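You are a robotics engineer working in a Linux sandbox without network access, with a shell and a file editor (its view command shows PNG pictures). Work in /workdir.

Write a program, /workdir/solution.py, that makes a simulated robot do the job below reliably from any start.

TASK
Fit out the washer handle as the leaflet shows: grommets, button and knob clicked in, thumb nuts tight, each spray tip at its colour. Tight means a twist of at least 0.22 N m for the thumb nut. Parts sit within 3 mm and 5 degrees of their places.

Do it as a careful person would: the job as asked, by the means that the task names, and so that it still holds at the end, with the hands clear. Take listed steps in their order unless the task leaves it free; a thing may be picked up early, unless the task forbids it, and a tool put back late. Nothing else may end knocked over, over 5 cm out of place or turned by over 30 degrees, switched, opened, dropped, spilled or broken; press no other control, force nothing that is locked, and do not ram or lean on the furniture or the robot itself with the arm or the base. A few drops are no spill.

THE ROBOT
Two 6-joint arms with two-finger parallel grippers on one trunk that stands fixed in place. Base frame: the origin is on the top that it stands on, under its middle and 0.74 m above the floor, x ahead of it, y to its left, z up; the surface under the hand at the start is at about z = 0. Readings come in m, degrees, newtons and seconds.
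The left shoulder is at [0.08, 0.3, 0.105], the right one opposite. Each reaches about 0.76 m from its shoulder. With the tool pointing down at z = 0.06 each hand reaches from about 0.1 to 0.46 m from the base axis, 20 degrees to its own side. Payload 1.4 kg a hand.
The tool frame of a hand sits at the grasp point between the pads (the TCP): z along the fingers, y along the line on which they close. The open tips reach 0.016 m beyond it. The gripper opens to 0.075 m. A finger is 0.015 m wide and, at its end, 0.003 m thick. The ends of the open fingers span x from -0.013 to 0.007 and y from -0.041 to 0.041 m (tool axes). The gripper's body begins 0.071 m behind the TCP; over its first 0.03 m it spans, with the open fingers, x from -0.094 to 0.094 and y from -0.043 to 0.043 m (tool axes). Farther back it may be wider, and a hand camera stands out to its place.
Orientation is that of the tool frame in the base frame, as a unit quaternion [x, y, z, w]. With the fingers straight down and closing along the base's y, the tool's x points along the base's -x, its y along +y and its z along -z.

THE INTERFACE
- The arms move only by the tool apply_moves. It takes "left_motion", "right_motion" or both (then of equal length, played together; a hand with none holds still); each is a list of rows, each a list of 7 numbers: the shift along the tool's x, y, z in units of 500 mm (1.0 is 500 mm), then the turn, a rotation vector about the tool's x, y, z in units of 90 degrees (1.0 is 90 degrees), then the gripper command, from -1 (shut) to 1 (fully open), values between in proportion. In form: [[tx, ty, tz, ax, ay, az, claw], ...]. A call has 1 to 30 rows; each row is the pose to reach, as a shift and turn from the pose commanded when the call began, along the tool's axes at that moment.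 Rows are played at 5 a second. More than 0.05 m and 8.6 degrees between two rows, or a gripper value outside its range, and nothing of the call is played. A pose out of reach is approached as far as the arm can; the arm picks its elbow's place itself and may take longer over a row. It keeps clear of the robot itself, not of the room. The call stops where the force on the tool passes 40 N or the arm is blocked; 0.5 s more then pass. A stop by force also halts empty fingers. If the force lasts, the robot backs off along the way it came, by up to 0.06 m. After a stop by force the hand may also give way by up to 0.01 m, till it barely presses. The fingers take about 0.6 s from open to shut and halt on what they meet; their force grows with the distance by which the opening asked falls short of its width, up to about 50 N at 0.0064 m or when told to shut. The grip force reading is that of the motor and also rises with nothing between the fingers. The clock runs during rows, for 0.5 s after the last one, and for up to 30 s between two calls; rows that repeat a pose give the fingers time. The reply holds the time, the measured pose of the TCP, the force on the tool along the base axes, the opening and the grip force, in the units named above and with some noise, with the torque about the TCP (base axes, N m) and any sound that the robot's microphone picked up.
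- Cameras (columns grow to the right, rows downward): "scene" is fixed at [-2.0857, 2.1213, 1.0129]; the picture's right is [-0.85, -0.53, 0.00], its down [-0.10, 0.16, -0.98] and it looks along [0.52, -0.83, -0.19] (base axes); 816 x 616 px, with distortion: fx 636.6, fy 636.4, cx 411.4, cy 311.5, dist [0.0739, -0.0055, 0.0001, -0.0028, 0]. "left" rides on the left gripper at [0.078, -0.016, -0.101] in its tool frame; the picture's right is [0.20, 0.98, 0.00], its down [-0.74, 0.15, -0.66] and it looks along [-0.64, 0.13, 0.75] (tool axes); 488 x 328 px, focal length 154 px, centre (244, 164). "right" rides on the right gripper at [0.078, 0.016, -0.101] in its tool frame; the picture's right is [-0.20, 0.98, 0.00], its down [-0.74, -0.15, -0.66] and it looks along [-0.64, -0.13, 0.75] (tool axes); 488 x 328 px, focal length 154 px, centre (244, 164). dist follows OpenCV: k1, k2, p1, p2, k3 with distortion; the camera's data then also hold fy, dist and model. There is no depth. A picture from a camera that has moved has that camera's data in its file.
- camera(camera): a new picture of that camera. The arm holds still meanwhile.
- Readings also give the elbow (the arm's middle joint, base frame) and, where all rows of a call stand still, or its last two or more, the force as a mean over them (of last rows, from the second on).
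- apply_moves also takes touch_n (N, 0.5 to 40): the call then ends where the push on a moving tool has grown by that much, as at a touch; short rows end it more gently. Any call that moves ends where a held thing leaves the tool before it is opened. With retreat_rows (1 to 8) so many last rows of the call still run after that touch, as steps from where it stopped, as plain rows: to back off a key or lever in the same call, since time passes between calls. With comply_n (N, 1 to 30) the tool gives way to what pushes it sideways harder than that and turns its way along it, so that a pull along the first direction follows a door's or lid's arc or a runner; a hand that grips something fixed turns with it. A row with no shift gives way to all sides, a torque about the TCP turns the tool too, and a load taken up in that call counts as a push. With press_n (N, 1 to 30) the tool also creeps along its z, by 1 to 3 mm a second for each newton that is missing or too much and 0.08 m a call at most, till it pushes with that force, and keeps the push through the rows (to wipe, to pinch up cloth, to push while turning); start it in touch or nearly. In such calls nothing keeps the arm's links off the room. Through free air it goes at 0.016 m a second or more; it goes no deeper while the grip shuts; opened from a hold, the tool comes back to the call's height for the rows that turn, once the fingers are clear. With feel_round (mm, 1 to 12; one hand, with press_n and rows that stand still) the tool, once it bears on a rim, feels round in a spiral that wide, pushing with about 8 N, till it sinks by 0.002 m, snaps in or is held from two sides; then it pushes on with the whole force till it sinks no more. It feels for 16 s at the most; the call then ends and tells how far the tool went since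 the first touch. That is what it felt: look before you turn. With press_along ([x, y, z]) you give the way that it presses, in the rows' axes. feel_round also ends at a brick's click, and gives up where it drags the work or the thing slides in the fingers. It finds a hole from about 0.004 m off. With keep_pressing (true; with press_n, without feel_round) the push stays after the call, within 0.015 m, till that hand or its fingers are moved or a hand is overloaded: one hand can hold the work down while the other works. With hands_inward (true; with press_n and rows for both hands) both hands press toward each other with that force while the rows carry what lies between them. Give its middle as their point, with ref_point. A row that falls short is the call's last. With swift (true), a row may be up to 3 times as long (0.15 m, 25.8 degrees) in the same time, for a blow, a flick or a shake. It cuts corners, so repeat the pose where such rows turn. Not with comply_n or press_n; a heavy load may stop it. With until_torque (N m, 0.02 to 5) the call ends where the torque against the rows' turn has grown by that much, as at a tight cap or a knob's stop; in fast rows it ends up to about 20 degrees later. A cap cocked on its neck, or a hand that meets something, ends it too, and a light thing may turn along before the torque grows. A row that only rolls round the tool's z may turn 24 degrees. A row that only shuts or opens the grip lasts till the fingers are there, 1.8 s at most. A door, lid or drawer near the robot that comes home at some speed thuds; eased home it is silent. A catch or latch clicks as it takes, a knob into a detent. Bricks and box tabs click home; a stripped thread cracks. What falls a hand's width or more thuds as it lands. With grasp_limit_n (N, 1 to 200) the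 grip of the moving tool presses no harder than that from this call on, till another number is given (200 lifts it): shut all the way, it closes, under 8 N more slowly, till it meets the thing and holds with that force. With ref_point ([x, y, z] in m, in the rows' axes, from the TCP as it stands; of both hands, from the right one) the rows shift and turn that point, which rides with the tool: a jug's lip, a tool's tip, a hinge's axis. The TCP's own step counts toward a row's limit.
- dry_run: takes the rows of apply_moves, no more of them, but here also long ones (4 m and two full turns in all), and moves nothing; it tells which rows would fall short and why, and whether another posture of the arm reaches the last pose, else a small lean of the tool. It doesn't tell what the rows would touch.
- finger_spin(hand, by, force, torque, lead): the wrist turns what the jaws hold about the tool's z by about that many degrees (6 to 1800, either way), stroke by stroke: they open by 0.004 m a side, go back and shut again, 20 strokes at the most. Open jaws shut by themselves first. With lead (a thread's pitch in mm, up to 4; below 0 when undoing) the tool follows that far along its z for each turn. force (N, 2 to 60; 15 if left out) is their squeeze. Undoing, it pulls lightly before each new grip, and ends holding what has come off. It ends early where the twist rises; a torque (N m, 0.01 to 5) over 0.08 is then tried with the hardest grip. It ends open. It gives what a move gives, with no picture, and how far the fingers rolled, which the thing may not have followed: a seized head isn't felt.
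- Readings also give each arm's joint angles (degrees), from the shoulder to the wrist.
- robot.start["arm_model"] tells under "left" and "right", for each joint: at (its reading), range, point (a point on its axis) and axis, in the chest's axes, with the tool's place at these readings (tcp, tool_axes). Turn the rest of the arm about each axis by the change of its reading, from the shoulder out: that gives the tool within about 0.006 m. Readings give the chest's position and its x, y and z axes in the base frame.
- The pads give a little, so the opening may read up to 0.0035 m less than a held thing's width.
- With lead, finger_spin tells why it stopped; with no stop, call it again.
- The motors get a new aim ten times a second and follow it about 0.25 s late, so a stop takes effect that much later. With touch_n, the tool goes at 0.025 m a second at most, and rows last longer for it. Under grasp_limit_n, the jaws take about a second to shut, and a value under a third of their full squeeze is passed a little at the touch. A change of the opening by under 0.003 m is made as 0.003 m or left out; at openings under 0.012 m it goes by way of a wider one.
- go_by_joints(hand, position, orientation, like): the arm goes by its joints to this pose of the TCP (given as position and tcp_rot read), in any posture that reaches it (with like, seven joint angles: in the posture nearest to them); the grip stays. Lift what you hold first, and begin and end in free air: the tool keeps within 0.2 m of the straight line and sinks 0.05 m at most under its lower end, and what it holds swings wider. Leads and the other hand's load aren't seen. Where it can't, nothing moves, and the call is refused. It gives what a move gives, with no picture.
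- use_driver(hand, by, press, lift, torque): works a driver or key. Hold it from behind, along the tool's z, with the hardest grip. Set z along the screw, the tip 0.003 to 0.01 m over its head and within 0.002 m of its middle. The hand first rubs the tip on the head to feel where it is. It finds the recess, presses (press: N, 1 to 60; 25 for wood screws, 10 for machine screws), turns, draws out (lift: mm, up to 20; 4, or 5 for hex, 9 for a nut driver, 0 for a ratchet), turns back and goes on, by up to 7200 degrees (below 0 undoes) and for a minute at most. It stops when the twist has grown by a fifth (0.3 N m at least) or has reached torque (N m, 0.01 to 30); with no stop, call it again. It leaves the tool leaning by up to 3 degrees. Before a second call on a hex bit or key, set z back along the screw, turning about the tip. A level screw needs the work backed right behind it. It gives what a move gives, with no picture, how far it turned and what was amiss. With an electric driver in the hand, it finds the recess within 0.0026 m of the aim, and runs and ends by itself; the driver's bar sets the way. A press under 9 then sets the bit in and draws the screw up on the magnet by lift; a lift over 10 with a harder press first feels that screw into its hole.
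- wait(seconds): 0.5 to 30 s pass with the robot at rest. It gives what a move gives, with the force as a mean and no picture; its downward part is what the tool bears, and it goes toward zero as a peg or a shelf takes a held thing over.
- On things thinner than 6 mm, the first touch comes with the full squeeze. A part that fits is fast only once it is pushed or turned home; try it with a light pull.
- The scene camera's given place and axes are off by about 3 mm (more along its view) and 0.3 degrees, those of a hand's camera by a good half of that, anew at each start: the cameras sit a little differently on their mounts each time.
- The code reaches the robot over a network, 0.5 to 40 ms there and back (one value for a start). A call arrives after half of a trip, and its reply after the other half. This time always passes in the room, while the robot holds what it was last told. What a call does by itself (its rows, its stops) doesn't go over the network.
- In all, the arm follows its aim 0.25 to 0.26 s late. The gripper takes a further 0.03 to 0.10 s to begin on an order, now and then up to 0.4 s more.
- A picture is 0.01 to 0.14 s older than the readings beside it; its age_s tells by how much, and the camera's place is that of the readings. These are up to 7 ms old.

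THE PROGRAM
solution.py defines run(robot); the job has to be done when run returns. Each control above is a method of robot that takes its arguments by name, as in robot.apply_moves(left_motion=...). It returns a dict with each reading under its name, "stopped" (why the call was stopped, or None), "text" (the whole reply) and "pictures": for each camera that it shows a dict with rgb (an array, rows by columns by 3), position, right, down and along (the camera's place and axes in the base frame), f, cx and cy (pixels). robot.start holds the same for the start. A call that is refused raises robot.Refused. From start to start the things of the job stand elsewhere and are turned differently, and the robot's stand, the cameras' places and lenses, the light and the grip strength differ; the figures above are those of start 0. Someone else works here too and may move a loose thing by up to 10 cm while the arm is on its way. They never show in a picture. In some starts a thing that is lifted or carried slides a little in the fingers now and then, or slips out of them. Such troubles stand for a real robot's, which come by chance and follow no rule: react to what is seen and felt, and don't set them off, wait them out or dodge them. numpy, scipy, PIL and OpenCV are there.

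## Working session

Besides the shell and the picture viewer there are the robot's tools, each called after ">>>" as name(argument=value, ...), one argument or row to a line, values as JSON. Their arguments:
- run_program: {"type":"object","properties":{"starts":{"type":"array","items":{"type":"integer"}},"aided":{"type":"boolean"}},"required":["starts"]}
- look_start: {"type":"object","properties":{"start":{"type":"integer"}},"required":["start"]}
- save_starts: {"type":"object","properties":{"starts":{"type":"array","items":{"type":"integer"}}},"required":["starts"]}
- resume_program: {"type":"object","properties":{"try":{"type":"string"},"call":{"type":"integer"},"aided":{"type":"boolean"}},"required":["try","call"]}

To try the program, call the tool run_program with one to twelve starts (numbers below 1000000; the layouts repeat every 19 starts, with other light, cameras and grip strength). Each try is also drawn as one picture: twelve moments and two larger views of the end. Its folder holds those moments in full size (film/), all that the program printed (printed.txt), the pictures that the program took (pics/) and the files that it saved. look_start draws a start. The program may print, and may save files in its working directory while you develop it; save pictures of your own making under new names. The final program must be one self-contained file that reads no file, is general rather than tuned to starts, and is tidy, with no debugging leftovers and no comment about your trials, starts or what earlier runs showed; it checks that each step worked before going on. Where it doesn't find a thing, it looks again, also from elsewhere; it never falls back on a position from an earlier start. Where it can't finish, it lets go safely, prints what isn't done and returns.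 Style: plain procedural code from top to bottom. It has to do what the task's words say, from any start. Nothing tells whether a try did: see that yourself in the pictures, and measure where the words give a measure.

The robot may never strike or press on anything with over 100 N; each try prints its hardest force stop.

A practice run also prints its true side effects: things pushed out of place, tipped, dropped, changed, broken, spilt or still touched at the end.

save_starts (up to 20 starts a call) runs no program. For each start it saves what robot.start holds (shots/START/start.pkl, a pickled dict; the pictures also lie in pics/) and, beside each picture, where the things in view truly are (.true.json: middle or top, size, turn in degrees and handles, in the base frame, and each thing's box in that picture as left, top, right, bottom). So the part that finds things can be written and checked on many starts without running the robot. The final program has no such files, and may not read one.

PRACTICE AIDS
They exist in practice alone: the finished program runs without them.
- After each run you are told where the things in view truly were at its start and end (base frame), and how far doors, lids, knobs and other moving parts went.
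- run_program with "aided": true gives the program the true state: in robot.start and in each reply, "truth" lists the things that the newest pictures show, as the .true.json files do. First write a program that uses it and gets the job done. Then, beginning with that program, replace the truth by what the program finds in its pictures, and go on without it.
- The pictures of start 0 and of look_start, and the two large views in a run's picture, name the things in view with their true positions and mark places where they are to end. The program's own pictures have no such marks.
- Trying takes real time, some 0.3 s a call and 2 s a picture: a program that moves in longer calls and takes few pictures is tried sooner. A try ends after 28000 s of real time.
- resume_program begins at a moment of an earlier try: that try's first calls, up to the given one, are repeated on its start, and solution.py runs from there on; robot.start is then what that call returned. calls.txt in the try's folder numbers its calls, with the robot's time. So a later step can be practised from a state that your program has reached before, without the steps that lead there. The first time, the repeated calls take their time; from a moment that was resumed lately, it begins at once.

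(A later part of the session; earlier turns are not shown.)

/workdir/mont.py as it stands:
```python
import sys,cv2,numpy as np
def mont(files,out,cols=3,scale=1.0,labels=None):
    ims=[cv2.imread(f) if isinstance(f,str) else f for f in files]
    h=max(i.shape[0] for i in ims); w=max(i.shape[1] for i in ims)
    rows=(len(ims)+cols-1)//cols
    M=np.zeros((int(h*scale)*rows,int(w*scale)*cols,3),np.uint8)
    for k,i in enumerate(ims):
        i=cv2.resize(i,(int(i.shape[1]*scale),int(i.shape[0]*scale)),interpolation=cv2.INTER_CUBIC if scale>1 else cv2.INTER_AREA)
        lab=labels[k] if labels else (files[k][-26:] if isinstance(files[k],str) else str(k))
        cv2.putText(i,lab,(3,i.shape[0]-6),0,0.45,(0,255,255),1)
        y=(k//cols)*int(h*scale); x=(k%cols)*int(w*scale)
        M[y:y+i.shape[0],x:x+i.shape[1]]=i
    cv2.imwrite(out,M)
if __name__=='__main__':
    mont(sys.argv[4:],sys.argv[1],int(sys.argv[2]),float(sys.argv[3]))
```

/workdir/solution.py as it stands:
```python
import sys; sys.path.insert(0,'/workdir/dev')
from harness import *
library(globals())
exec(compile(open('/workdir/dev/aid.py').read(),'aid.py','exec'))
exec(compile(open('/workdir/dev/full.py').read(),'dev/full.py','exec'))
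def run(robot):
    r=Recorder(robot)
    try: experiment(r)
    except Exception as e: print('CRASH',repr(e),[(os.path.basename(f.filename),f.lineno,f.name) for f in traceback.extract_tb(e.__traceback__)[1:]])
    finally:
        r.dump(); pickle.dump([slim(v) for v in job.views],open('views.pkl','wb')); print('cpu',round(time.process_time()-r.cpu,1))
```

```bash
cd /workdir && cat src/p7_work.py
```

```text
# ---------------------------------------------------------------- keeping track of the loose parts

# Regions of the bench, each as x from, x to, y from, y to.
BESIDE_HANDLE = [(-0.23, 0.25, 0.2, 0.53), (-0.23, 0.25, -0.51, -0.2)]
ROUND_HANDLE = [(-0.25, 0.22, -0.2, 0.2)]
OUTSKIRTS = [(-0.33, 0.33, 0.53, 0.66), (-0.33, 0.2, -0.66, -0.51), (-0.33, -0.23, -0.53, 0.53), (0.25, 0.33, 0.2, 0.53)]


def lose(part):
    part.last, part.pose, part.fitted = middle_of(part), None, False


def refit(part, views):
    """Fit a loose part to new pictures, starting from where it was."""
    spread = STANDING if tilt_of(part.pose) < 3 * DEG else LYING * [0.6, 0.6, 0.4, 0.4, 0.4, 0.5]
    return fit_part(views, part.kind, part.pose, spread, FIXTURE + others_of(part))


def take_stock(regions, first_views=()):
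    """Look over some regions, forget the parts that are gone from their places and find the missing ones."""
    job.unexplored = [box(*region, 0, 0.075) for region in regions]
    views = [*first_views] + [view for region in regions for view in survey(spots_in(region[:2], region[2:]))]
    job.unexplored = []
    if first_views:
        balance_colours(views)
    for part in job.parts:
        near = part.pose is not None and not part.fitted and views_of(middle_of(part), part.kind.radius, views)
        if near and not in_seat(part):
            fit = refit(part, near)
            if fit.seen > 30 and fit.share < 0.3:
                lose(part)
    find_parts(views, regions)
    note("stock", len(views), "missing", [part.kind.name for part in job.parts if part.pose is None], end=True)


def search_near(place):
    x, y = np.clip(place[:2], [-0.2, -0.55], [0.15, 0.55])
    take_stock([(x - 0.125, x + 0.125, y - 0.125, y + 0.125)])


def close_views(place, radius):
    """Two pictures of a place from close by and from different sides."""
    targets, views = place + circle(0, 0, 0, radius, 1)[::2, :3], []

    def merit(arm, poses, seen):
        ways = unit((poses @ arm.mount)[:, :3, 3] - place)
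        apart = [norm(ways - unit(view.pose[:3, 3] - place)) / 0.8 for view in views]
        return seen.mean(1) * (seen > 0).mean(1) * np.min(apart + [np.ones(len(ways))], 0)

    for _ in range(4):
        view = len(views) < 2 and look_from(*best_view(job.arms, targets, merit, (0.12, 0.2))[1:])
        views += [view] if view else []
    return views


def examine(part):
    """Make sure from close by how a loose part lies."""
    place, kind = middle_of(part), part.kind
    views, covers = close_views(place, kind.radius), FIXTURE + others_of(part)
    part.sure = True
    if views:
        fits = [identify(views, [kind], place, 0.012, covers, 0.8)] + [refit(part, views)] * (kind is not KNOB)
        fit = max(filter(None, fits), key=lambda fit: fit.rank, default=None)
        note("examine", kind.name, *(["%.2f" % fit.share, middle_of(fit) * 1e3, "t%.0f" % (tilt_of(fit.pose) / DEG)] if fit else []), view=views[-1], tag="exam", fit=fit and (kind.name, fit.pose), end=True)
        if fit and fit.share > 0.42:
            part.pose = fit.pose
        else:
            lose(part)


# ---------------------------------------------------------------- picking up and setting down

# How far a part may be from where it is thought to be: when just gripped, when carried, and after a slip.
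GRIPPED = np.r_[0.0015, 0.0015, 0.0004, [2.5 * DEG] * 3]
CARRIED = np.r_[0.0006, 0.0006, 0.0004, [1.5 * DEG] * 3]
SLIPPED = np.r_[0.0006, 0.0006, 0.003, [4 * DEG] * 3]
# A grommet stays round only in a very light grip.
RUBBER_OPENING = 0.0248


def held_pose(arm):
    return tool_pose(arm) @ arm.grip


def see_in_hand(arm, learn=True):
    """Take a picture and measure how the held part sits between the pads. Gives whether it is there."""
    if arm.held is None:
        return False
    kind, view = arm.held.kind, look(arm, learn)
    tool, start, covers = tool_pose(arm), held_pose(arm), FIXTURE + others_of(arm.held)
    fits = [fit_part([view], kind, start, CARRIED, covers)]
    moved = norm(middle_of(fits[0]) - apply(start, kind.middle)) > 0.0012
    fits[0].rank += -0.04 if moved else 0.1
    for pitch, slide in itertools.product((0, -12, 12, -26, 26), (0, -0.004, 0.004)):
        if pitch == 0 and moved or max(fit.share for fit in fits) < 0.5:
            swing = frame([0, 0, 0.011], rot_y(pitch * DEG)) @ frame([0, 0, -0.011])
            fits.append(fit_part([view], kind, shifted(tool @ swing @ arm.grip, slide * UP), SLIPPED, covers))
            fits[-1].rank -= 0.002 * abs(pitch)
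    fit = max(fits, key=lambda fit: fit.rank)
    note("hand %.2f" % fit.share, *[(middle_of(fit) - apply(start, kind.middle)) * 1e3, "%.0f" % (norm(step_between(start, fit.pose)[3:]) / DEG)] * int(fit is not fits[0] or norm(middle_of(fit) - apply(start, kind.middle)) > 0.0006), *["SLIP"] * (fit is not fits[0]), view=view, tag="hand", fit=(kind.name, fit.pose))
    if fit.share > 0.3:
        arm.grip = inverse(tool) @ fit.pose
    return fit.share > 0.3


def jaws(arm, opening):
    """Set the jaws with the arm relaxed, so that it neither drags the part nor jumps when it lets go."""
    play(arm, [arm.q] * 2, opening)


def back_off(arm, rise=0.04):
    return move_straight(arm, shifted(tool_pose(arm), rise * UP))


def let_go(arm):
    arm.held = None
    play(arm, [arm.q] * 2)
    set_grip(arm, arm.width + SPARE_WIDTH + 0.002)
    back_off(arm)


def pick_up(part, move):
    """Look at a part once more from close by, grip it and lift it. Gives whether it is in the hand."""
    arm, kind = move.arm, part.kind
    arm.failures.append(move.tool)
    if not use(arm) or not travel(arm, shifted(move.tool, 0.04 * UP), move.width + SPARE_WIDTH + 0.003):
        note("NO WAY to pick")
        return False
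    view = look(arm)
    fit = refit(part, [view])
    note("pick", kind.name, arm.name, "%.1f" % move.cost, "lean%.0f" % (np.arccos(-move.tool[2, 2]) / DEG), "%.2f" % fit.share, (middle_of(fit) - middle_of(part)) * 1e3, view=view, tag="pick", fit=(kind.name, fit.pose))
    if fit.share < 0.4 and fit.seen > 20:
        part.sure = False
        examine(part)
        return False
    turned = fit.pose[:3, :3] @ part.pose[:3, :3].T if kind.turns else aligning(part.pose[:3, 2], fit.pose[:3, 2])
    tool = frame(middle_of(fit), turned) @ frame(-middle_of(part)) @ move.tool
    part.pose = fit.pose
    if approach(arm, tool):
        settle(arm, tool, tries=8)
    miss = step_between(tool, tool_pose(arm))[:3]
    there = norm(miss[:2]) < 0.004 and -0.0045 < miss[2] < 0.0025
    note("e", miss * 1e3)
    if there:
        jaws(arm, RUBBER_OPENING if kind is GROMMET else 0.0)
        note("w%.1f" % (arm.width * 1e3))
    if not there or abs(arm.width - move.width) > 0.006:
        set_grip(arm, move.width + SPARE_WIDTH)
        back_off(arm)
        part.sure = False
        return False
    view = look(arm, False)
    grip = inverse(tool_pose(arm)) @ tool @ move.grip
    grip = shifted(grip, [0, (apply(move.grip, kind.centre) - apply(grip, kind.centre))[1], 0])
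    fit = fit_part([view], kind, tool_pose(arm) @ grip, GRIPPED, FIXTURE + others_of(part))
    note("grip %.2f" % fit.share, (middle_of(fit) - apply(tool_pose(arm) @ grip, kind.middle)) * 1e3, view=view, tag="grip", fit=(kind.name, fit.pose))
    arm.grip = inverse(tool_pose(arm)) @ fit.pose if fit.share > 0.4 else grip
    arm.held, part.origin, part.pose = part, part.pose, None
    back_off(arm, 0.035)
    if arm.held:
        arm.failures.pop()
    return arm.held is part


def lower(arm, point, height):
    """Bring a point of the tool to a height with the shoulder alone, so that nothing else slips."""
    return adjust(arm, touchdown(arm, point, height)[0] - arm.q)


def enter(arm, seat, depth):
    """Line the held part up over its hole or post and lower it until it has entered."""
    kind, entry = arm.held.kind, shifted(seat, depth * UP)
    keyed = kind.turns == 1
    enough = 0.0025 if kind is GROMMET else 0.0033 if keyed or kind is NUT else 0.0048
    if not travel(arm, poses_of(arm, [over(arm, entry @ inverse(arm.grip), 0.01)])[0]):
        note("NO WAY to enter")
        return False
    misses = 0
    for _ in range(10):
        if not see_in_hand(arm):
            return False
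        aim = shifted(entry, rot_z(2.4 * misses) @ [0.0005 * np.sqrt(max(misses - 1, 0)), 0, 0])
        off = settle(arm, aim @ inverse(arm.grip), arm.grip[:3, 3], 0.007, 0.0003, 0.003, 2 * DEG, 0.5 * DEG * keyed, 8)
        if off > 0.001:
            note("OFF %.1f" % (off * 1e3))
            continue
        lower(arm, arm.grip[:3, 3], entry[2, 3] - 2.3 * enough)
        see_in_hand(arm, False)
        rise, misses = held_pose(arm)[2, 3] - entry[2, 3], misses + 1
        note("enter", (held_pose(arm)[:3, 3] - entry[:3, 3]) * 1e3, "t%.1f" % (tilt_of(held_pose(arm)) / DEG))
        if rise < -enough or not arm.held:
            return arm.held is not None
        if not keyed and rise < 0.007:
            # It rests on the rim, which tells how far from the camera it really is.
            sight = arm.grip[:3, 3] - camera_mount(arm)[:3, 3]
            arm.grip = shifted(arm.grip, -0.8 * rise * sight / (tool_pose(arm)[2, :3] @ sight))
        lower(arm, arm.grip[:3, 3], entry[2, 3] + 0.008)
    return False


def set_down(arm, options):
    """Let the held part go in the handiest of some stopovers. Gives whether that worked."""
    part = arm.held
    poses = np.array([turns_at(part.kind, option.pose) for option in options])
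    costs = reach_table(arm, part, shifted_up(poses.reshape(-1, 4, 4), 0.002), False)[1].reshape(poses.shape[:2])
    k, n = np.unravel_index(np.argmin(costs + [[option.cost] for option in options]), costs.shape)
    option, pose = options[k], poses[k, n]
    note("down", *option.state[:2] if option.state else "O", pose[:3, 3] * 1e3, "t%.0f" % (tilt_of(pose) / DEG), "%.1f" % costs[k, n])
    if not np.isfinite(costs[k, n]):
        return False
    if option.depth:
        there = enter(arm, pose, option.depth)
    else:
        there = travel(arm, shifted(pose, 0.025 * UP) @ inverse(arm.grip))
        see_in_hand(arm)
    if not there or not arm.held:
        arm.failures.append(pose @ inverse(arm.grip))
        return False
    approach(arm, pose @ inverse(arm.grip))
    if held_pose(arm)[2, 3] > pose[2, 3] + 0.0015:
        lower(arm, arm.grip[:3, 3], pose[2, 3])
    let_go(arm)
    part.pose, part.sure = option.rest @ inverse(option.pose) @ pose, option.cost == 0 and tilt_of(pose) < DEG
    return True


def put_aside(arm):
    """Free the hand of its part: at a stopover, or else where the part came from."""
    for attempt in range(4):
        if arm.held:
            origin = shifted(arm.held.origin, 0.002 * UP)
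            back = [Record(pose=T, rest=T, depth=0.0, cost=8.0, state=None) for T in pick_poses(arm.held.kind, origin)]
            options = [option for option in stopovers(arm.held, origin) if option.rest[2, 2] > -0.9]
            for option in options:
                option.cost += 6 * (option.rest[2, 2] < 0.9)
            set_down(arm, options + back)


# ---------------------------------------------------------------- fitting

CLICKING = [GROMMET, BUTTON, KNOB]
NUT_TRAVEL = 0.006


def entry_depth(part):
    """How far a part still has to sink when it first meets its hole or its post."""
    kind = part.kind
    if kind.turns == 1 or kind is NUT:
        return PANEL_Z + 0.021 - part.seat[2, 3]
    return 0.011 if kind is KNOB else 0.016 if kind in TIPS else PANEL_Z - part.seat[2, 3]


def in_seat(part):
    """Whether a part stands in its hole or on its post, if not yet all the way down."""
    off = part.pose[:3, 3] - part.seat[:3, 3]
    turned = part.kind.turns == 1 and part.pose[0, 0] < np.cos(5 * DEG)
    return norm(off[:2]) < 0.003 and off[2] < entry_depth(part) - 0.0015 and tilt_of(part.pose) < 9 * DEG and not turned


def see_in_seat(part, views):
    """Fit a part to pictures of its seat. Gives how far above the seat it is, or None if it isn't in it."""
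    if not views:
        return None
    slack = 0.0007 if part.kind.turns == 1 else 0.00025
    spread, covers = np.r_[slack, slack, 0.003, 2 * DEG, 2 * DEG, 15 * DEG], FIXTURE + others_of(part)
    starts = [shifted(part.seat, rise * UP) for rise in np.arange(0, entry_depth(part) + 0.002, 0.004)]
    starts += [start @ frame([0, 0, 0], rot_z(30 * DEG)) for start in starts if part.kind is NUT]
    fit = max((fit_part(views, part.kind, start, spread, covers) for start in starts), key=lambda fit: fit.share)
    rise = fit.pose[2, 3] - part.seat[2, 3]
    note("seen%d %.2f" % (len(views), fit.share), (fit.pose[:3, 3] - part.seat[:3, 3]) * 1e3, "t%.0f" % (tilt_of(fit.pose) / DEG), view=views[0], tag="done", fit=(part.kind.name, fit.pose))
    if fit.share < 0.33 or rise < -0.003 or not in_seat(Record(kind=part.kind, pose=fit.pose, seat=part.seat)):
        return None
    part.pose = fit.pose
    return rise


def check_seat(part, views, limit=0.0018):
    """As see_in_seat, but with a second look from elsewhere unless the part shows to be down to the limit."""
    rise = see_in_seat(part, views)
    if rise is None or rise > limit:
        rise = see_in_seat(part, close_views(apply(part.seat, part.kind.middle), part.kind.radius))
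    return rise


def snapped():
    return [word for word in job.heard if word in ("snap", "pop")][-1:] == ["snap"]


def press(arm, tool, point, forces):
    """Push down harder and harder until something snaps home, then ease off."""
    for force in forces:
        if snapped() or not play(arm, [pushing(arm, tool, force, point)] * 2):
            break
        note("%d:%.1f" % (force, (tool_pose(arm)[2, 3] - tool[2, 3]) * 1e3))
        if force == forces[0]:
            tool = shifted(tool, np.clip(tool_pose(arm)[2, 3] - tool[2, 3], -0.003, 0.008) * UP)
    play(arm, [joints_for(arm, tool)] * 2)
    note(*job.heard)


def insert(arm):
    """Put the held part into its seat, press it and let it go. Gives whether it went in."""
    part, kind = arm.held, arm.held.kind
    costs = seat_costs(arm, part, False)
    seat = seat_poses(part)[costs.argmin()]
    if not np.isfinite(costs.min()) or not enter(arm, seat, entry_depth(part)):
        arm.failures.append(seat @ inverse(arm.grip))
        note("NOT ENTERED %.1f" % costs.min())
        return False
    seat = shifted(seat, (NUT_TRAVEL if kind is NUT else 0.002 if kind is GROMMET else 0) * UP)
    forces = (4, 9, 13, 17) if kind is KNOB else (4, 8) if kind in TIPS else (2,) if kind is GROMMET else (4,)
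    for twist in np.array([0, 1.5, -1.5, 3, -3, 5, -5]) * DEG:
        tool = seat @ frame([0, 0, 0], rot_z(twist)) @ inverse(arm.grip)
        if twist:
            move_straight(arm, shifted(tool, 0.013 * UP), 0.004)
            settle(arm, shifted(tool, 0.013 * UP), arm.grip[:3, 3], across=0.001, height=0.003, yaw=0.4 * DEG)
        move_straight(arm, tool, 0.004)
        press(arm, tool, apply(held_pose(arm), kind.centre), forces)
        if kind.turns != 1 or not see_in_hand(arm) or apply(held_pose(arm), [0.03, 0, 0])[2] < seat[2, 3] + 0.004:
            break
    part.pose, part.last = seat, None
    let_go(arm)
    return True


def push_home(part):
    """Press a part down in its seat with the fingertips."""
    top, rise = apply(part.seat, part.kind.height * UP), max(part.pose[2, 3] - part.seat[2, 3], 0)
    turns = [tool_axes(heading * DEG, pitch * DEG) for heading in range(0, 360, 15) for pitch in (-12, 0, 12, 24, 36)]
    tools = np.array([frame(top + 0.008 * UP - axes @ [0.0005, 0, 0.008], axes) for axes in turns])
    width = 0.015 if part.kind is GROMMET else 0.004
    costs = np.array([tool_costs(arm, tools, np.full(len(tools), width - SPARE_WIDTH), surroundings(arm, part), True)
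                      + arm.parked for arm in job.arms])
    side, k = np.unravel_index(costs.argmin(), costs.shape)
    arm, tool = job.arms[side], tools[k]
    arm.failures.append(tool)
    if np.isfinite(costs.min()) and use(arm) and travel(arm, shifted(tool, (0.014 + rise) * UP), width):
        look(arm)
        if settle(arm, tool, (0, 0, FINGER_END), 0.01 + rise, 0.0008, 0.004) < 0.003:
            lower(arm, (0, 0, 0), tool[2, 3])
            note("push")
            press(arm, tool, top, (5, 11, 16, 20, 24, 28)[:5 + part.pushes] if part.kind in CLICKING else (4, 8, 12))
        back_off(arm)
    part.pushes += 1
    if snapped():
        arm.failures.pop()


# ---------------------------------------------------------------- turning a thumb nut

NUT_OPENING, THREAD_PITCH, FREE_TURNS, TIGHT_TWIST = 0.046, 0.001, 5.1, 0.38


def turning_tool(part, heading, rise):
    """The tool on a nut, leaning so that the wrist stands over the stud and the fingers clear the bracket."""
    axes = tool_axes(heading, np.arctan2(*-HAND_LINK[::2]))
    return frame(part.seat[:3, 3] + (rise + 0.012) * UP - axes @ [0, 0, 0.011], axes)


def plan_strokes(part):
    """The arm, the heading at which each stroke begins and the stroke's length, a multiple of the nut's lobes."""
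    headings, plans = np.arange(0, -480, -10) * DEG, []
    tools = np.array([turning_tool(part, heading, 0.0) for heading in headings])
    for arm in job.arms:
        solids = surroundings(arm, part)
        costs = tool_costs(arm, tools, np.full(len(tools), NUT_OPENING - SPARE_WIDTH), solids, True) + arm.parked
        costs[room(arm, tools, NUT_OPENING, solids, tips=0.006) < 0.006] = np.inf
        plans += [(costs[k:k + count + 1].max() + 18 / count, arm, headings[k], count * 10 * DEG)
                  for k in range(36) for count in (6, 12)]
    return min(plans, key=lambda plan: plan[0])


def twist_of(arm):
    """The clockwise twist that the wrist puts on what it holds, from how far it trails its aim."""
    return (-step_between(chain(arm.side, arm.q)[2], chain(arm.side, arm.aim)[2])[5] - 0.9 * DEG) * STIFFNESS[5]


def stroke(arm, part, heading, length, rise, twists):
    """Turn the held nut clockwise, in smaller steps as it nears its seat and once it bites.

    Gives by how much the twist has grown over that of the free nut, or None if the arm was stopped.
    """
    angle, free, grown = 0.0, np.median(twists) if len(twists) > 5 else 0.0, [0.0, 0.0]
    stride = length if part.turned + length < FREE_TURNS * 2 * np.pi else 20 * DEG
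    while angle < length - 1e-6 and min(grown[-2:]) < TIGHT_TWIST:
        step = min(stride if grown[-1] < 0.14 else 4 * DEG, length - angle)
        angles = np.linspace(angle, angle + step, 2 + int(step / (7.6 * DEG)))[1:]
        part.turned += step
        if not follow(arm, [turning_tool(part, heading - a, rise) for a in angles]):
            return None
        twists.append(twist_of(arm))
        angle, grown = angle + step, grown + [twists[-1] - free]
    note("%.2f" % grown[-1])
    return min(grown[-2:])


def tighten(part):
    """Run a nut down its stud, stroke by stroke. Gives whether it came tight."""
    cost, arm, heading, length = plan_strokes(part)
    rise, twist, twists = max(NUT_TRAVEL - THREAD_PITCH * part.turned / (2 * np.pi), 0), None, []
    note("strokes", arm.name, "%.1f %.0f %.0f" % (cost, heading / DEG, length / DEG))
    start = turning_tool(part, heading, rise)
    if np.isfinite(cost) and use(arm) and travel(arm, shifted(start, 0.03 * UP), NUT_OPENING):
        look(arm)
        approach(arm, start)
        for count in range(int(9 * 2 * np.pi / length)):
            if settle(arm, turning_tool(part, heading, rise), across=0.003, height=0.003) > 0.005:
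                break
            jaws(arm, 0.0)
            twist = stroke(arm, part, heading, length, rise, twists) if arm.width > 0.026 else None
            jaws(arm, NUT_OPENING)
            if twist is None or twist >= TIGHT_TWIST:
                break
            if count % 4 == 3:
                look(arm)
            rise = max(rise - THREAD_PITCH * length / (2 * np.pi), 0)
            if not follow(arm, [turning_tool(part, heading - a, rise) for a in np.arange(length, -1e-6, -7.5 * DEG)[1:]]):
                break
        back_off(arm)
        note("free %.2f" % np.median(twists or [0]))
    if twist is None or twist < TIGHT_TWIST:
        arm.failures.append(turning_tool(part, heading - length / 2, 0.0))
        return False
    return True
```

```bash
cd /workdir && cat src/p8_run.py; cat exp.sh dev/full.py dev/aid.py
```

```text
# ---------------------------------------------------------------- the job, step by step


def glance(part, slant=0.0):
    """A picture of a part that has just been worked on, if the hand's camera sees it at a slant from where it is."""
    views = views_of(middle_of(part), part.kind.radius, [look(arm) for arm in job.arms if not arm.parked])
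    return [view for view in views if norm(unit(view.pose[:3, 3] - middle_of(part))[:2]) > slant]


def fasten(part):
    """Check a part that has been put in its seat, and push or turn it home if it needs that."""
    kind = part.kind
    if kind not in CLICKING or not snapped():
        if kind is NUT or kind in CLICKING and part.pushes < 2:
            rise = check_seat(part, glance(part), 0.009 if kind is NUT else 0.004)
        else:
            rise = check_seat(part, glance(part, 0.22))
        if rise is None:
            examine(part)
        elif kind is NUT:
            part.fitted = tighten(part)
        elif (part.pushes >= 2 and rise < 0.001) if kind in CLICKING else rise < 0.0022:
            part.fitted = True
        elif kind.turns != 1:
            push_home(part)
    if part.fitted or kind in CLICKING and snapped():
        part.pose, part.fitted = part.seat, True


def loose_like(part):
    """The loose parts whose places are known and that would do for this part's seat, the plainest first."""
    alike = [other for other in job.parts if other.kind is part.kind and not other.fitted and other.pose is not None
             and (other is part or not in_seat(other))]
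    return sorted(alike, key=lambda other: (tilt_of(other.pose) > 3 * DEG) + norm(middle_of(other) - part.seat[:3, 3]))


def exchange(part, other):
    for name in ("pose", "last", "sure"):
        vars(part)[name], vars(other)[name] = vars(other)[name], vars(part)[name]


def choose_move(part):
    """Of like parts, take the one that is easiest to bring to this seat. Gives the plan for it."""
    best = None
    for other in loose_like(part):
        exchange(part, other)
        move = plan_move(part)
        exchange(part, other)
        if move and (best is None or move.cost < best[0].cost):
            best = move, other
        if best and best[0].cost < 4:
            break
    if best:
        exchange(part, best[1])
    return best and best[0]


def find_again(part):
    """Search for parts that went missing: near where they were, and for this one farther and farther round."""
    for lost in job.parts:
        if lost.pose is None and lost.last is not None:
            place, lost.last = lost.last, None
            search_near(place)
    for regions in (BESIDE_HANDLE, ROUND_HANDLE, OUTSKIRTS, BESIDE_HANDLE + ROUND_HANDLE):
        if not loose_like(part):
            take_stock(regions)
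    return bool(loose_like(part))


def carry(part, move):
    """Pick a part up and take it to its seat or to the next stopover."""
    arm = move.arm
    if pick_up(part, move):
        job.heard.clear()
        part.pushes, part.turned = 0, 0.0
        if not (set_down(arm, move.stopovers) if move.stopovers else insert(arm)):
            put_aside(arm)


def out_of_time():
    return job.reply["clock"] > 6000


def bring_home(part):
    """Fit one part, whatever has become of it."""
    job.heard.clear()
    stuck = 0
    for attempt in range(20):
        note(end=True)
        if part.fitted or out_of_time() or any(arm.held for arm in job.arms) or not find_again(part):
            return
        if part.pose is not None and in_seat(part) and stuck < (1 if part.kind.turns == 1 else 4):
            fasten(part)
            stuck += 1
            continue
        move = choose_move(part)
        if move is None:
            note("NO PLAN", part.kind.name)
            other = loose_like(part)[0]
            if other.sure and attempt > 2:
                return
            search_near(middle_of(other)) if other.sure else examine(other)
        elif not part.sure:
            examine(part)
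        elif part.kind is NUT and stuck:
            return
        else:
            stuck = 0
            carry(part, move)


def inspect():
    """Look the handle over once more and strike off the parts that are no longer in their places."""
    views = survey(spots_in((-0.08, 0.09), (-0.17, 0.18)), 1.6)
    for part in job.parts:
        if part.fitted and part.kind is not GROMMET:
            note(part.kind.name)
            rise = check_seat(part, views_of(middle_of(part), part.kind.radius, views))
            part.fitted = rise is not None and rise < 0.0025
            if rise is None:
                lose(part)
    note(end=True)


def ready_for(part):
    """Whether what lies under a part is in place."""
    return all(other.fitted for other in job.parts[:job.parts.index(part)] if norm((other.seat - part.seat)[:2, 3]) < 0.001)


def run(robot):
    views = begin(robot)
    if not views:
        print("Nothing is done: the handle was not found.")
        return
    take_stock(BESIDE_HANDLE, views)
    views.clear()
    for _ in range(3):
        for part in job.parts:
            if not part.fitted and ready_for(part):
                bring_home(part)
                note("==", part.kind.name, part.fitted, round(job.reply["clock"]), end=True)
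        inspect()
        if all(part.fitted for part in job.parts):
            break
    for arm in job.arms:
        put_aside(arm)
        park(arm)
    missing = [part.kind.name for part in job.parts if not part.fitted]
    print("Not done: " + ", ".join(missing) + "." if missing else "All parts are fitted.")
#!/bin/bash
# exp.sh dev/eN.py [CAP]: make solution.py run an experiment with a frozen copy of the library
rm -rf /workdir/frozen; mkdir /workdir/frozen; cat /workdir/src/p*.py > /workdir/frozen/lib.py
cat > /workdir/solution.py <<F
import sys; sys.path.insert(0,'/workdir/dev')
from harness import *
import resource
CAP=${2:-2000}
exec(compile(open('/workdir/frozen/lib.py').read(),'lib.py','exec'))
exec(compile(open('/workdir/dev/aid.py').read(),'aid.py','exec'))
exec(compile(open('/workdir/$1').read(),'$1','exec'))
def run(robot):
    r=Recorder(robot); t0=time.time()
    try: experiment(r)
    except Exception as e: print('CRASH',repr(e),[(os.path.basename(f.filename),f.lineno,f.name) for f in traceback.extract_tb(e.__traceback__)[1:]])
    finally:
        r.dump(); pickle.dump(LIGHT,open('light_views.pkl','wb')); print('cpu',round(time.process_time()-r.cpu),'wall',round(time.time()-t0),'MB',resource.getrusage(0).ru_maxrss>>10)
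F
_run=run
def out_of_time(): return job.reply['clock']>CAP
def experiment(robot):
    try: _run(robot)
    finally: note(end=True)
    T=[]
    for L in robot.truths[::-1][:14]:
        for t in L:
            if t['name'] in PART_NAMES and not any(o['name']==t['name'] and norm(np.array(o['centre'])-t['centre'])<0.008 for o in T): T.append(dict(t,at=to_work(t['centre'])))
    bad=[]
    for p in job.parts if T else []:
        want=apply(p.seat,p.kind.middle); c=[t for t in T if t['name'] in p.kind.name]
        t=min(c,key=lambda t:norm(t['at']-want)) if c else None
        if t is None or norm(t['at']-want)>0.03: bad.append(p.kind.name+' unseen')
        elif norm((t['at']-want)[:2])>0.003 or abs((t['at']-want)[2])>0.002 or t['tilt']>3: bad.append('%s %s t%d'%(p.kind.name,((t['at']-want)*1e3).round(),t['tilt']))
    N=open('notes.txt').read()
    print('VERDICT',bad,{k:N.count(k) for k in ('pick ','enter ','NOT ENT','NO WAY','NO PLAN','STOP','OFF','SLIP','UNFIT','stock','examine','thud','pop') if N.count(k)})
_snapshot=snapshot
LIGHT=[]
def snapshot(arm):
    v=_snapshot(arm); v.light=dict(k=len(LIGHT),name=arm.name,call=len(job.robot.log)-1,f=v.f,centre=v.centre,width=v.width,q=v.q); LIGHT.append(v.light); return v
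_look=look
def look(arm,learn=True):
    v=_look(arm,learn); v.light.update(pose=v.pose,fitted=v.fitted,white=arm.white,tool=tool_pose(arm),mount=camera_mount(arm),parts=[(p.kind.name,p.pose) for p in job.parts]); return v
def truth_raw(name):
    for t in job.robot.truths[::-1]:
        o=[x for x in t if x['name']==name]
        if o: return o
    return []
def to_work(p,h=None):
    h=h or truth_raw('washer handle')[0]
    return rot_z(-(h['yaw']+90)*DEG)@(np.array(p)-[h['centre'][0],h['centre'][1],0])+[0.024,0,0]
PART_NAMES=('spray tip','hose hook','gun holder','tip cleaner','grommet','thumb nut','stop button','soap knob')
LINE=[]
def note(*a,view=None,end=False,**k):
    if not hasattr(job,'robot'): return
    if view is not None and k.get('fit'): view.light.setdefault('fits',[]).append((k['tag'],*k['fit']))
    LINE.extend(('['+' '.join('%.1f'%x for x in v)+']') if isinstance(v,np.ndarray) else str(v) for v in a)
    if end and LINE: open('notes.txt','a').write('#%d v%d '%(len(job.robot.log),len(LIGHT))+' '.join(LINE)+'\n'); LINE.clear()
```

```bash
cd /workdir/dev && cat tp.py; cat harness.py; time timeout 500 python tp.py 17 2>&1 | tail -30
```

```text
from harness import *; library(globals())
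def note(*a,**k): pass
def world(run):
    V=load_views(run); h=V[-1].handle[0] if V[-1].handle else V[0].handle[0]
    job.left,job.right=job.arms=make_arm('left',1),make_arm('right',-1); job.unexplored=[]; job.mapped=[]
    for a in job.arms:
        a.model[:2]=-np.array(h['centre'][:2])+[0.024,0]; a.width=0.075
    for v in V: v.arm=job.arms[v.name=='right']; v.maps=None
    V=[v for v in V if v.tag!='close']; balance_colours(V); job.parts=make_parts()
    find_parts(V,BESIDE_HANDLE)
if __name__=='__main__':
  for run in [r for r in RUNS if len(sys.argv)<2 or r.split('start')[1] in sys.argv[1:]]:
    t0=time.time(); world(run); out=[]; t1=time.time(); T=pickle.load(open(f'/workdir/runs/{run}/truth.pkl','rb'))
    for p in job.parts:
        if p.pose is None: out.append('MISSING '+p.kind.name); continue
        t=min([t for t in T if t['name'] in p.kind.name] or [dict(at=np.zeros(3),tilt=0)],key=lambda t:norm(t['at']-middle_of(p))); e=(middle_of(p)-t['at'])*1000; tl=tilt_of(p.pose)/DEG
        if norm(e)>5.5 or abs(tl-t['tilt'])>6: out.append(f"ERR {p.kind.name} e{e.round()} tilt {tl:.0f}/{t['tilt']}")
    for p in job.parts:
        if not loose_like(p): continue
        m=choose_move(p); tl=tilt_of(p.pose)/DEG
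        if m is None: out.append(f'{p.kind.name[:5]}{middle_of(p)[:2].round(2)} t{tl:.0f} NONE')
        elif m.stopovers or m.cost>5 or tl>8: out.append(f"{p.kind.name[:5]} t{tl:.0f} {m.arm.name[0]} {m.cost:.1f}"+(f" ->{m.stopovers[0].state[0]} t{tilt_of(m.stopovers[0].rest)/DEG:.0f}" if m.stopovers else ''))
        if p.kind is NUT:
            c,a,h,l=plan_strokes(p)
            if c>4: out.append(f'str {a.name[0]} {c:.1f} {l/DEG:.0f}')
        p.pose=p.seat; p.fitted=True
    print(run,job.left.model[:2].round(2),round(t1-t0),round(time.time()-t1),'s',out,flush=True)
import pickle, time, os, sys, traceback, numpy as np, cv2
np.set_printoptions(precision=4,suppress=True,linewidth=200)
class Recorder:
    """Logs calls and replies; keeps truth aside."""
    def __init__(s,robot):
        s.r=robot; s.Refused=robot.Refused; s.start=robot.start; s.log=[('start',{},s.pack(robot.start))]; s.truths=[]; s.note(robot.start); s.cpu=time.process_time()
    def note(s,r):
        t=r.get('truth')
        if t: s.truths.append(t['things'] if isinstance(t,dict) else t)
    def pack(s,r):
        r=dict(r)
        if r.get('pictures'): r['pictures']={k:dict(p,rgb=None) for k,p in r['pictures'].items()}
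        r['text']='\n'.join(l for l in r.get('text','').split('\n') if not l.startswith(('left','right','chest','truth','clock')))[:600]
        return r
    def __getattr__(s,name):
        def f(**k):
            try: r=getattr(s.r,name)(**k)
            except s.Refused as e:
                s.log.append((name,k,{'refused':str(e)})); raise
            s.log.append((name,k,s.pack(r))); s.note(r); return r
        return f
    def dump(s): pickle.dump(s.log,open('log.pkl','wb'))
def unpack(r):
    r=dict(r)
    if r.get('pictures'): r['pictures']={k:dict(p,rgb=cv2.imdecode(p['rgb'],1)) for k,p in r['pictures'].items()}
    return r
class Replay:
    class Refused(Exception): pass
    class End(BaseException): pass
    def __init__(s,run,stop=None):
        s.log=pickle.load(open(f'/workdir/runs/{run}/log.pkl','rb')); s.start=unpack(s.log[0][2]); s.i=0; s.stop=stop or len(s.log); s.truths=[]
        Recorder.note(s,s.start)
    def __getattr__(s,name):
        def f(**k):
            s.i+=1
            if s.i>=s.stop: raise s.End()
            n,k0,r=s.log[s.i]
            if n!=name: print('DIVERGED',s.i,n,name); raise s.End()
            if 'refused' in r: raise s.Refused(r['refused'])
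            Recorder.note(s,r); return unpack(r)
        return f
def library(g):
    import glob
    for f in sorted(glob.glob('/workdir/src/p*.py')): exec(compile(open(f).read(),f,'exec'),g)
def slim(view):
    d={k:v for k,v in vars(view).items() if k not in('arm','image') and not k.startswith('_')}
    d['name']=view.arm.name; d['png']=cv2.imencode('.png',view.image.astype('u1'))[1]; d['free']=cv2.imencode('.png',view.free.astype('u1'))[1]; d.pop('maps',None)
    return d
def fat(d):
    from types import SimpleNamespace as R
    v=R(**d); v.image=cv2.imdecode(v.png,1).astype('f4'); v.free=cv2.imdecode(v.free,0)>0; v.arm=R(name=v.name,side=1 if v.name=='left' else -1); return v
def load_views(run): return [fat(d) for d in pickle.load(open(f'/workdir/runs/{run}/views.pkl','rb'))]
def up(im): return np.ascontiguousarray(im[::-1,::-1,::-1]).astype('u1')
sys.path.insert(0,'/workdir')
from mont import mont
def overlay(v,P,k=2,col=(255,0,255),im=None):
    if im is None: im=cv2.resize(np.ascontiguousarray(v.image[...,::-1]).astype('u1'),None,fx=k,fy=k,interpolation=cv2.INTER_CUBIC)
    Q=(P[:,:3]-v.pose[:3,3])@v.pose[:3,:3]; Q=Q[Q[:,2]>0.01]; p=((Q[:,:2]/Q[:,2:]*v.f+v.centre+0.5)*k-0.5).round().astype(int)
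    p=p[(p[:,0]>=0)&(p[:,0]<im.shape[1]-1)&(p[:,1]>=0)&(p[:,1]<im.shape[0]-1)]
    im[p[:,1],p[:,0]]=col
    if k>=2: im[p[:,1]+1,p[:,0]]=col; im[p[:,1],p[:,0]+1]=col
    return im
def flip(im): return im[::-1,::-1].copy()
def crop(v,c,half,n=200,gamma=0.7):
    z=c-v.pose[:3,3]; z=z/np.linalg.norm(z); x=np.cross(z,[0,0,1.]); x/=np.linalg.norm(x); y=np.cross(z,x); a=np.linspace(-half,half,n)
    Q=(c+a[None,:,None]*x+a[:,None,None]*y-v.pose[:3,3])@v.pose[:3,:3]; p=(Q[...,:2]/np.maximum(Q[...,2:],1e-3)*v.f+v.centre).astype('f4')
    im=np.clip(cv2.remap(v.image,p[...,0],p[...,1],cv2.INTER_CUBIC),0,255)
    im=(255*(im[...,::-1]/255)**gamma).astype('u1').copy()
    def pix(P):
        d=P[:,:3]-v.pose[:3,3]; d=d*(np.linalg.norm(c-v.pose[:3,3])/(d@z))[:,None]
        return ((np.c_[d@x,d@y]+half)/(2*half)*(n-1)).round().astype(int)
    return im,pix
def dots(im,p,col=(255,0,255)):
    for x,y in p:
        if 0<=x<im.shape[1]-1 and 0<=y<im.shape[0]-1: im[y:y+2,x:x+2]=col
    return im
RUNS=['012_start0']+['013_start%d'%s for s in (1,4,6,7,8,10,13,14,16,17)]

import glob
def pics(run):
    F=glob.glob(f'/workdir/runs/{run}/pics/*t.png')
    return sorted(F,key=lambda f:(int(os.path.basename(f).split('_')[0]),f))[2:]
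def light_views(run):
    from types import SimpleNamespace as R
    V=[R(**d) for d in pickle.load(open(f'/workdir/runs/{run}/light_views.pkl','rb'))]
    for v,f in zip(V,pics(run)): v.file=f; v.maps=None
    return V
def loaded(v):
    v.image=cv2.imread(v.file)[...,::-1].astype('f4'); return v
013_start17 [-0.32 -0.09] 24 13 s ['red s t88 r 8.7']
real	0m38.544s
user	0m36.211s
sys	0m0.805s
```

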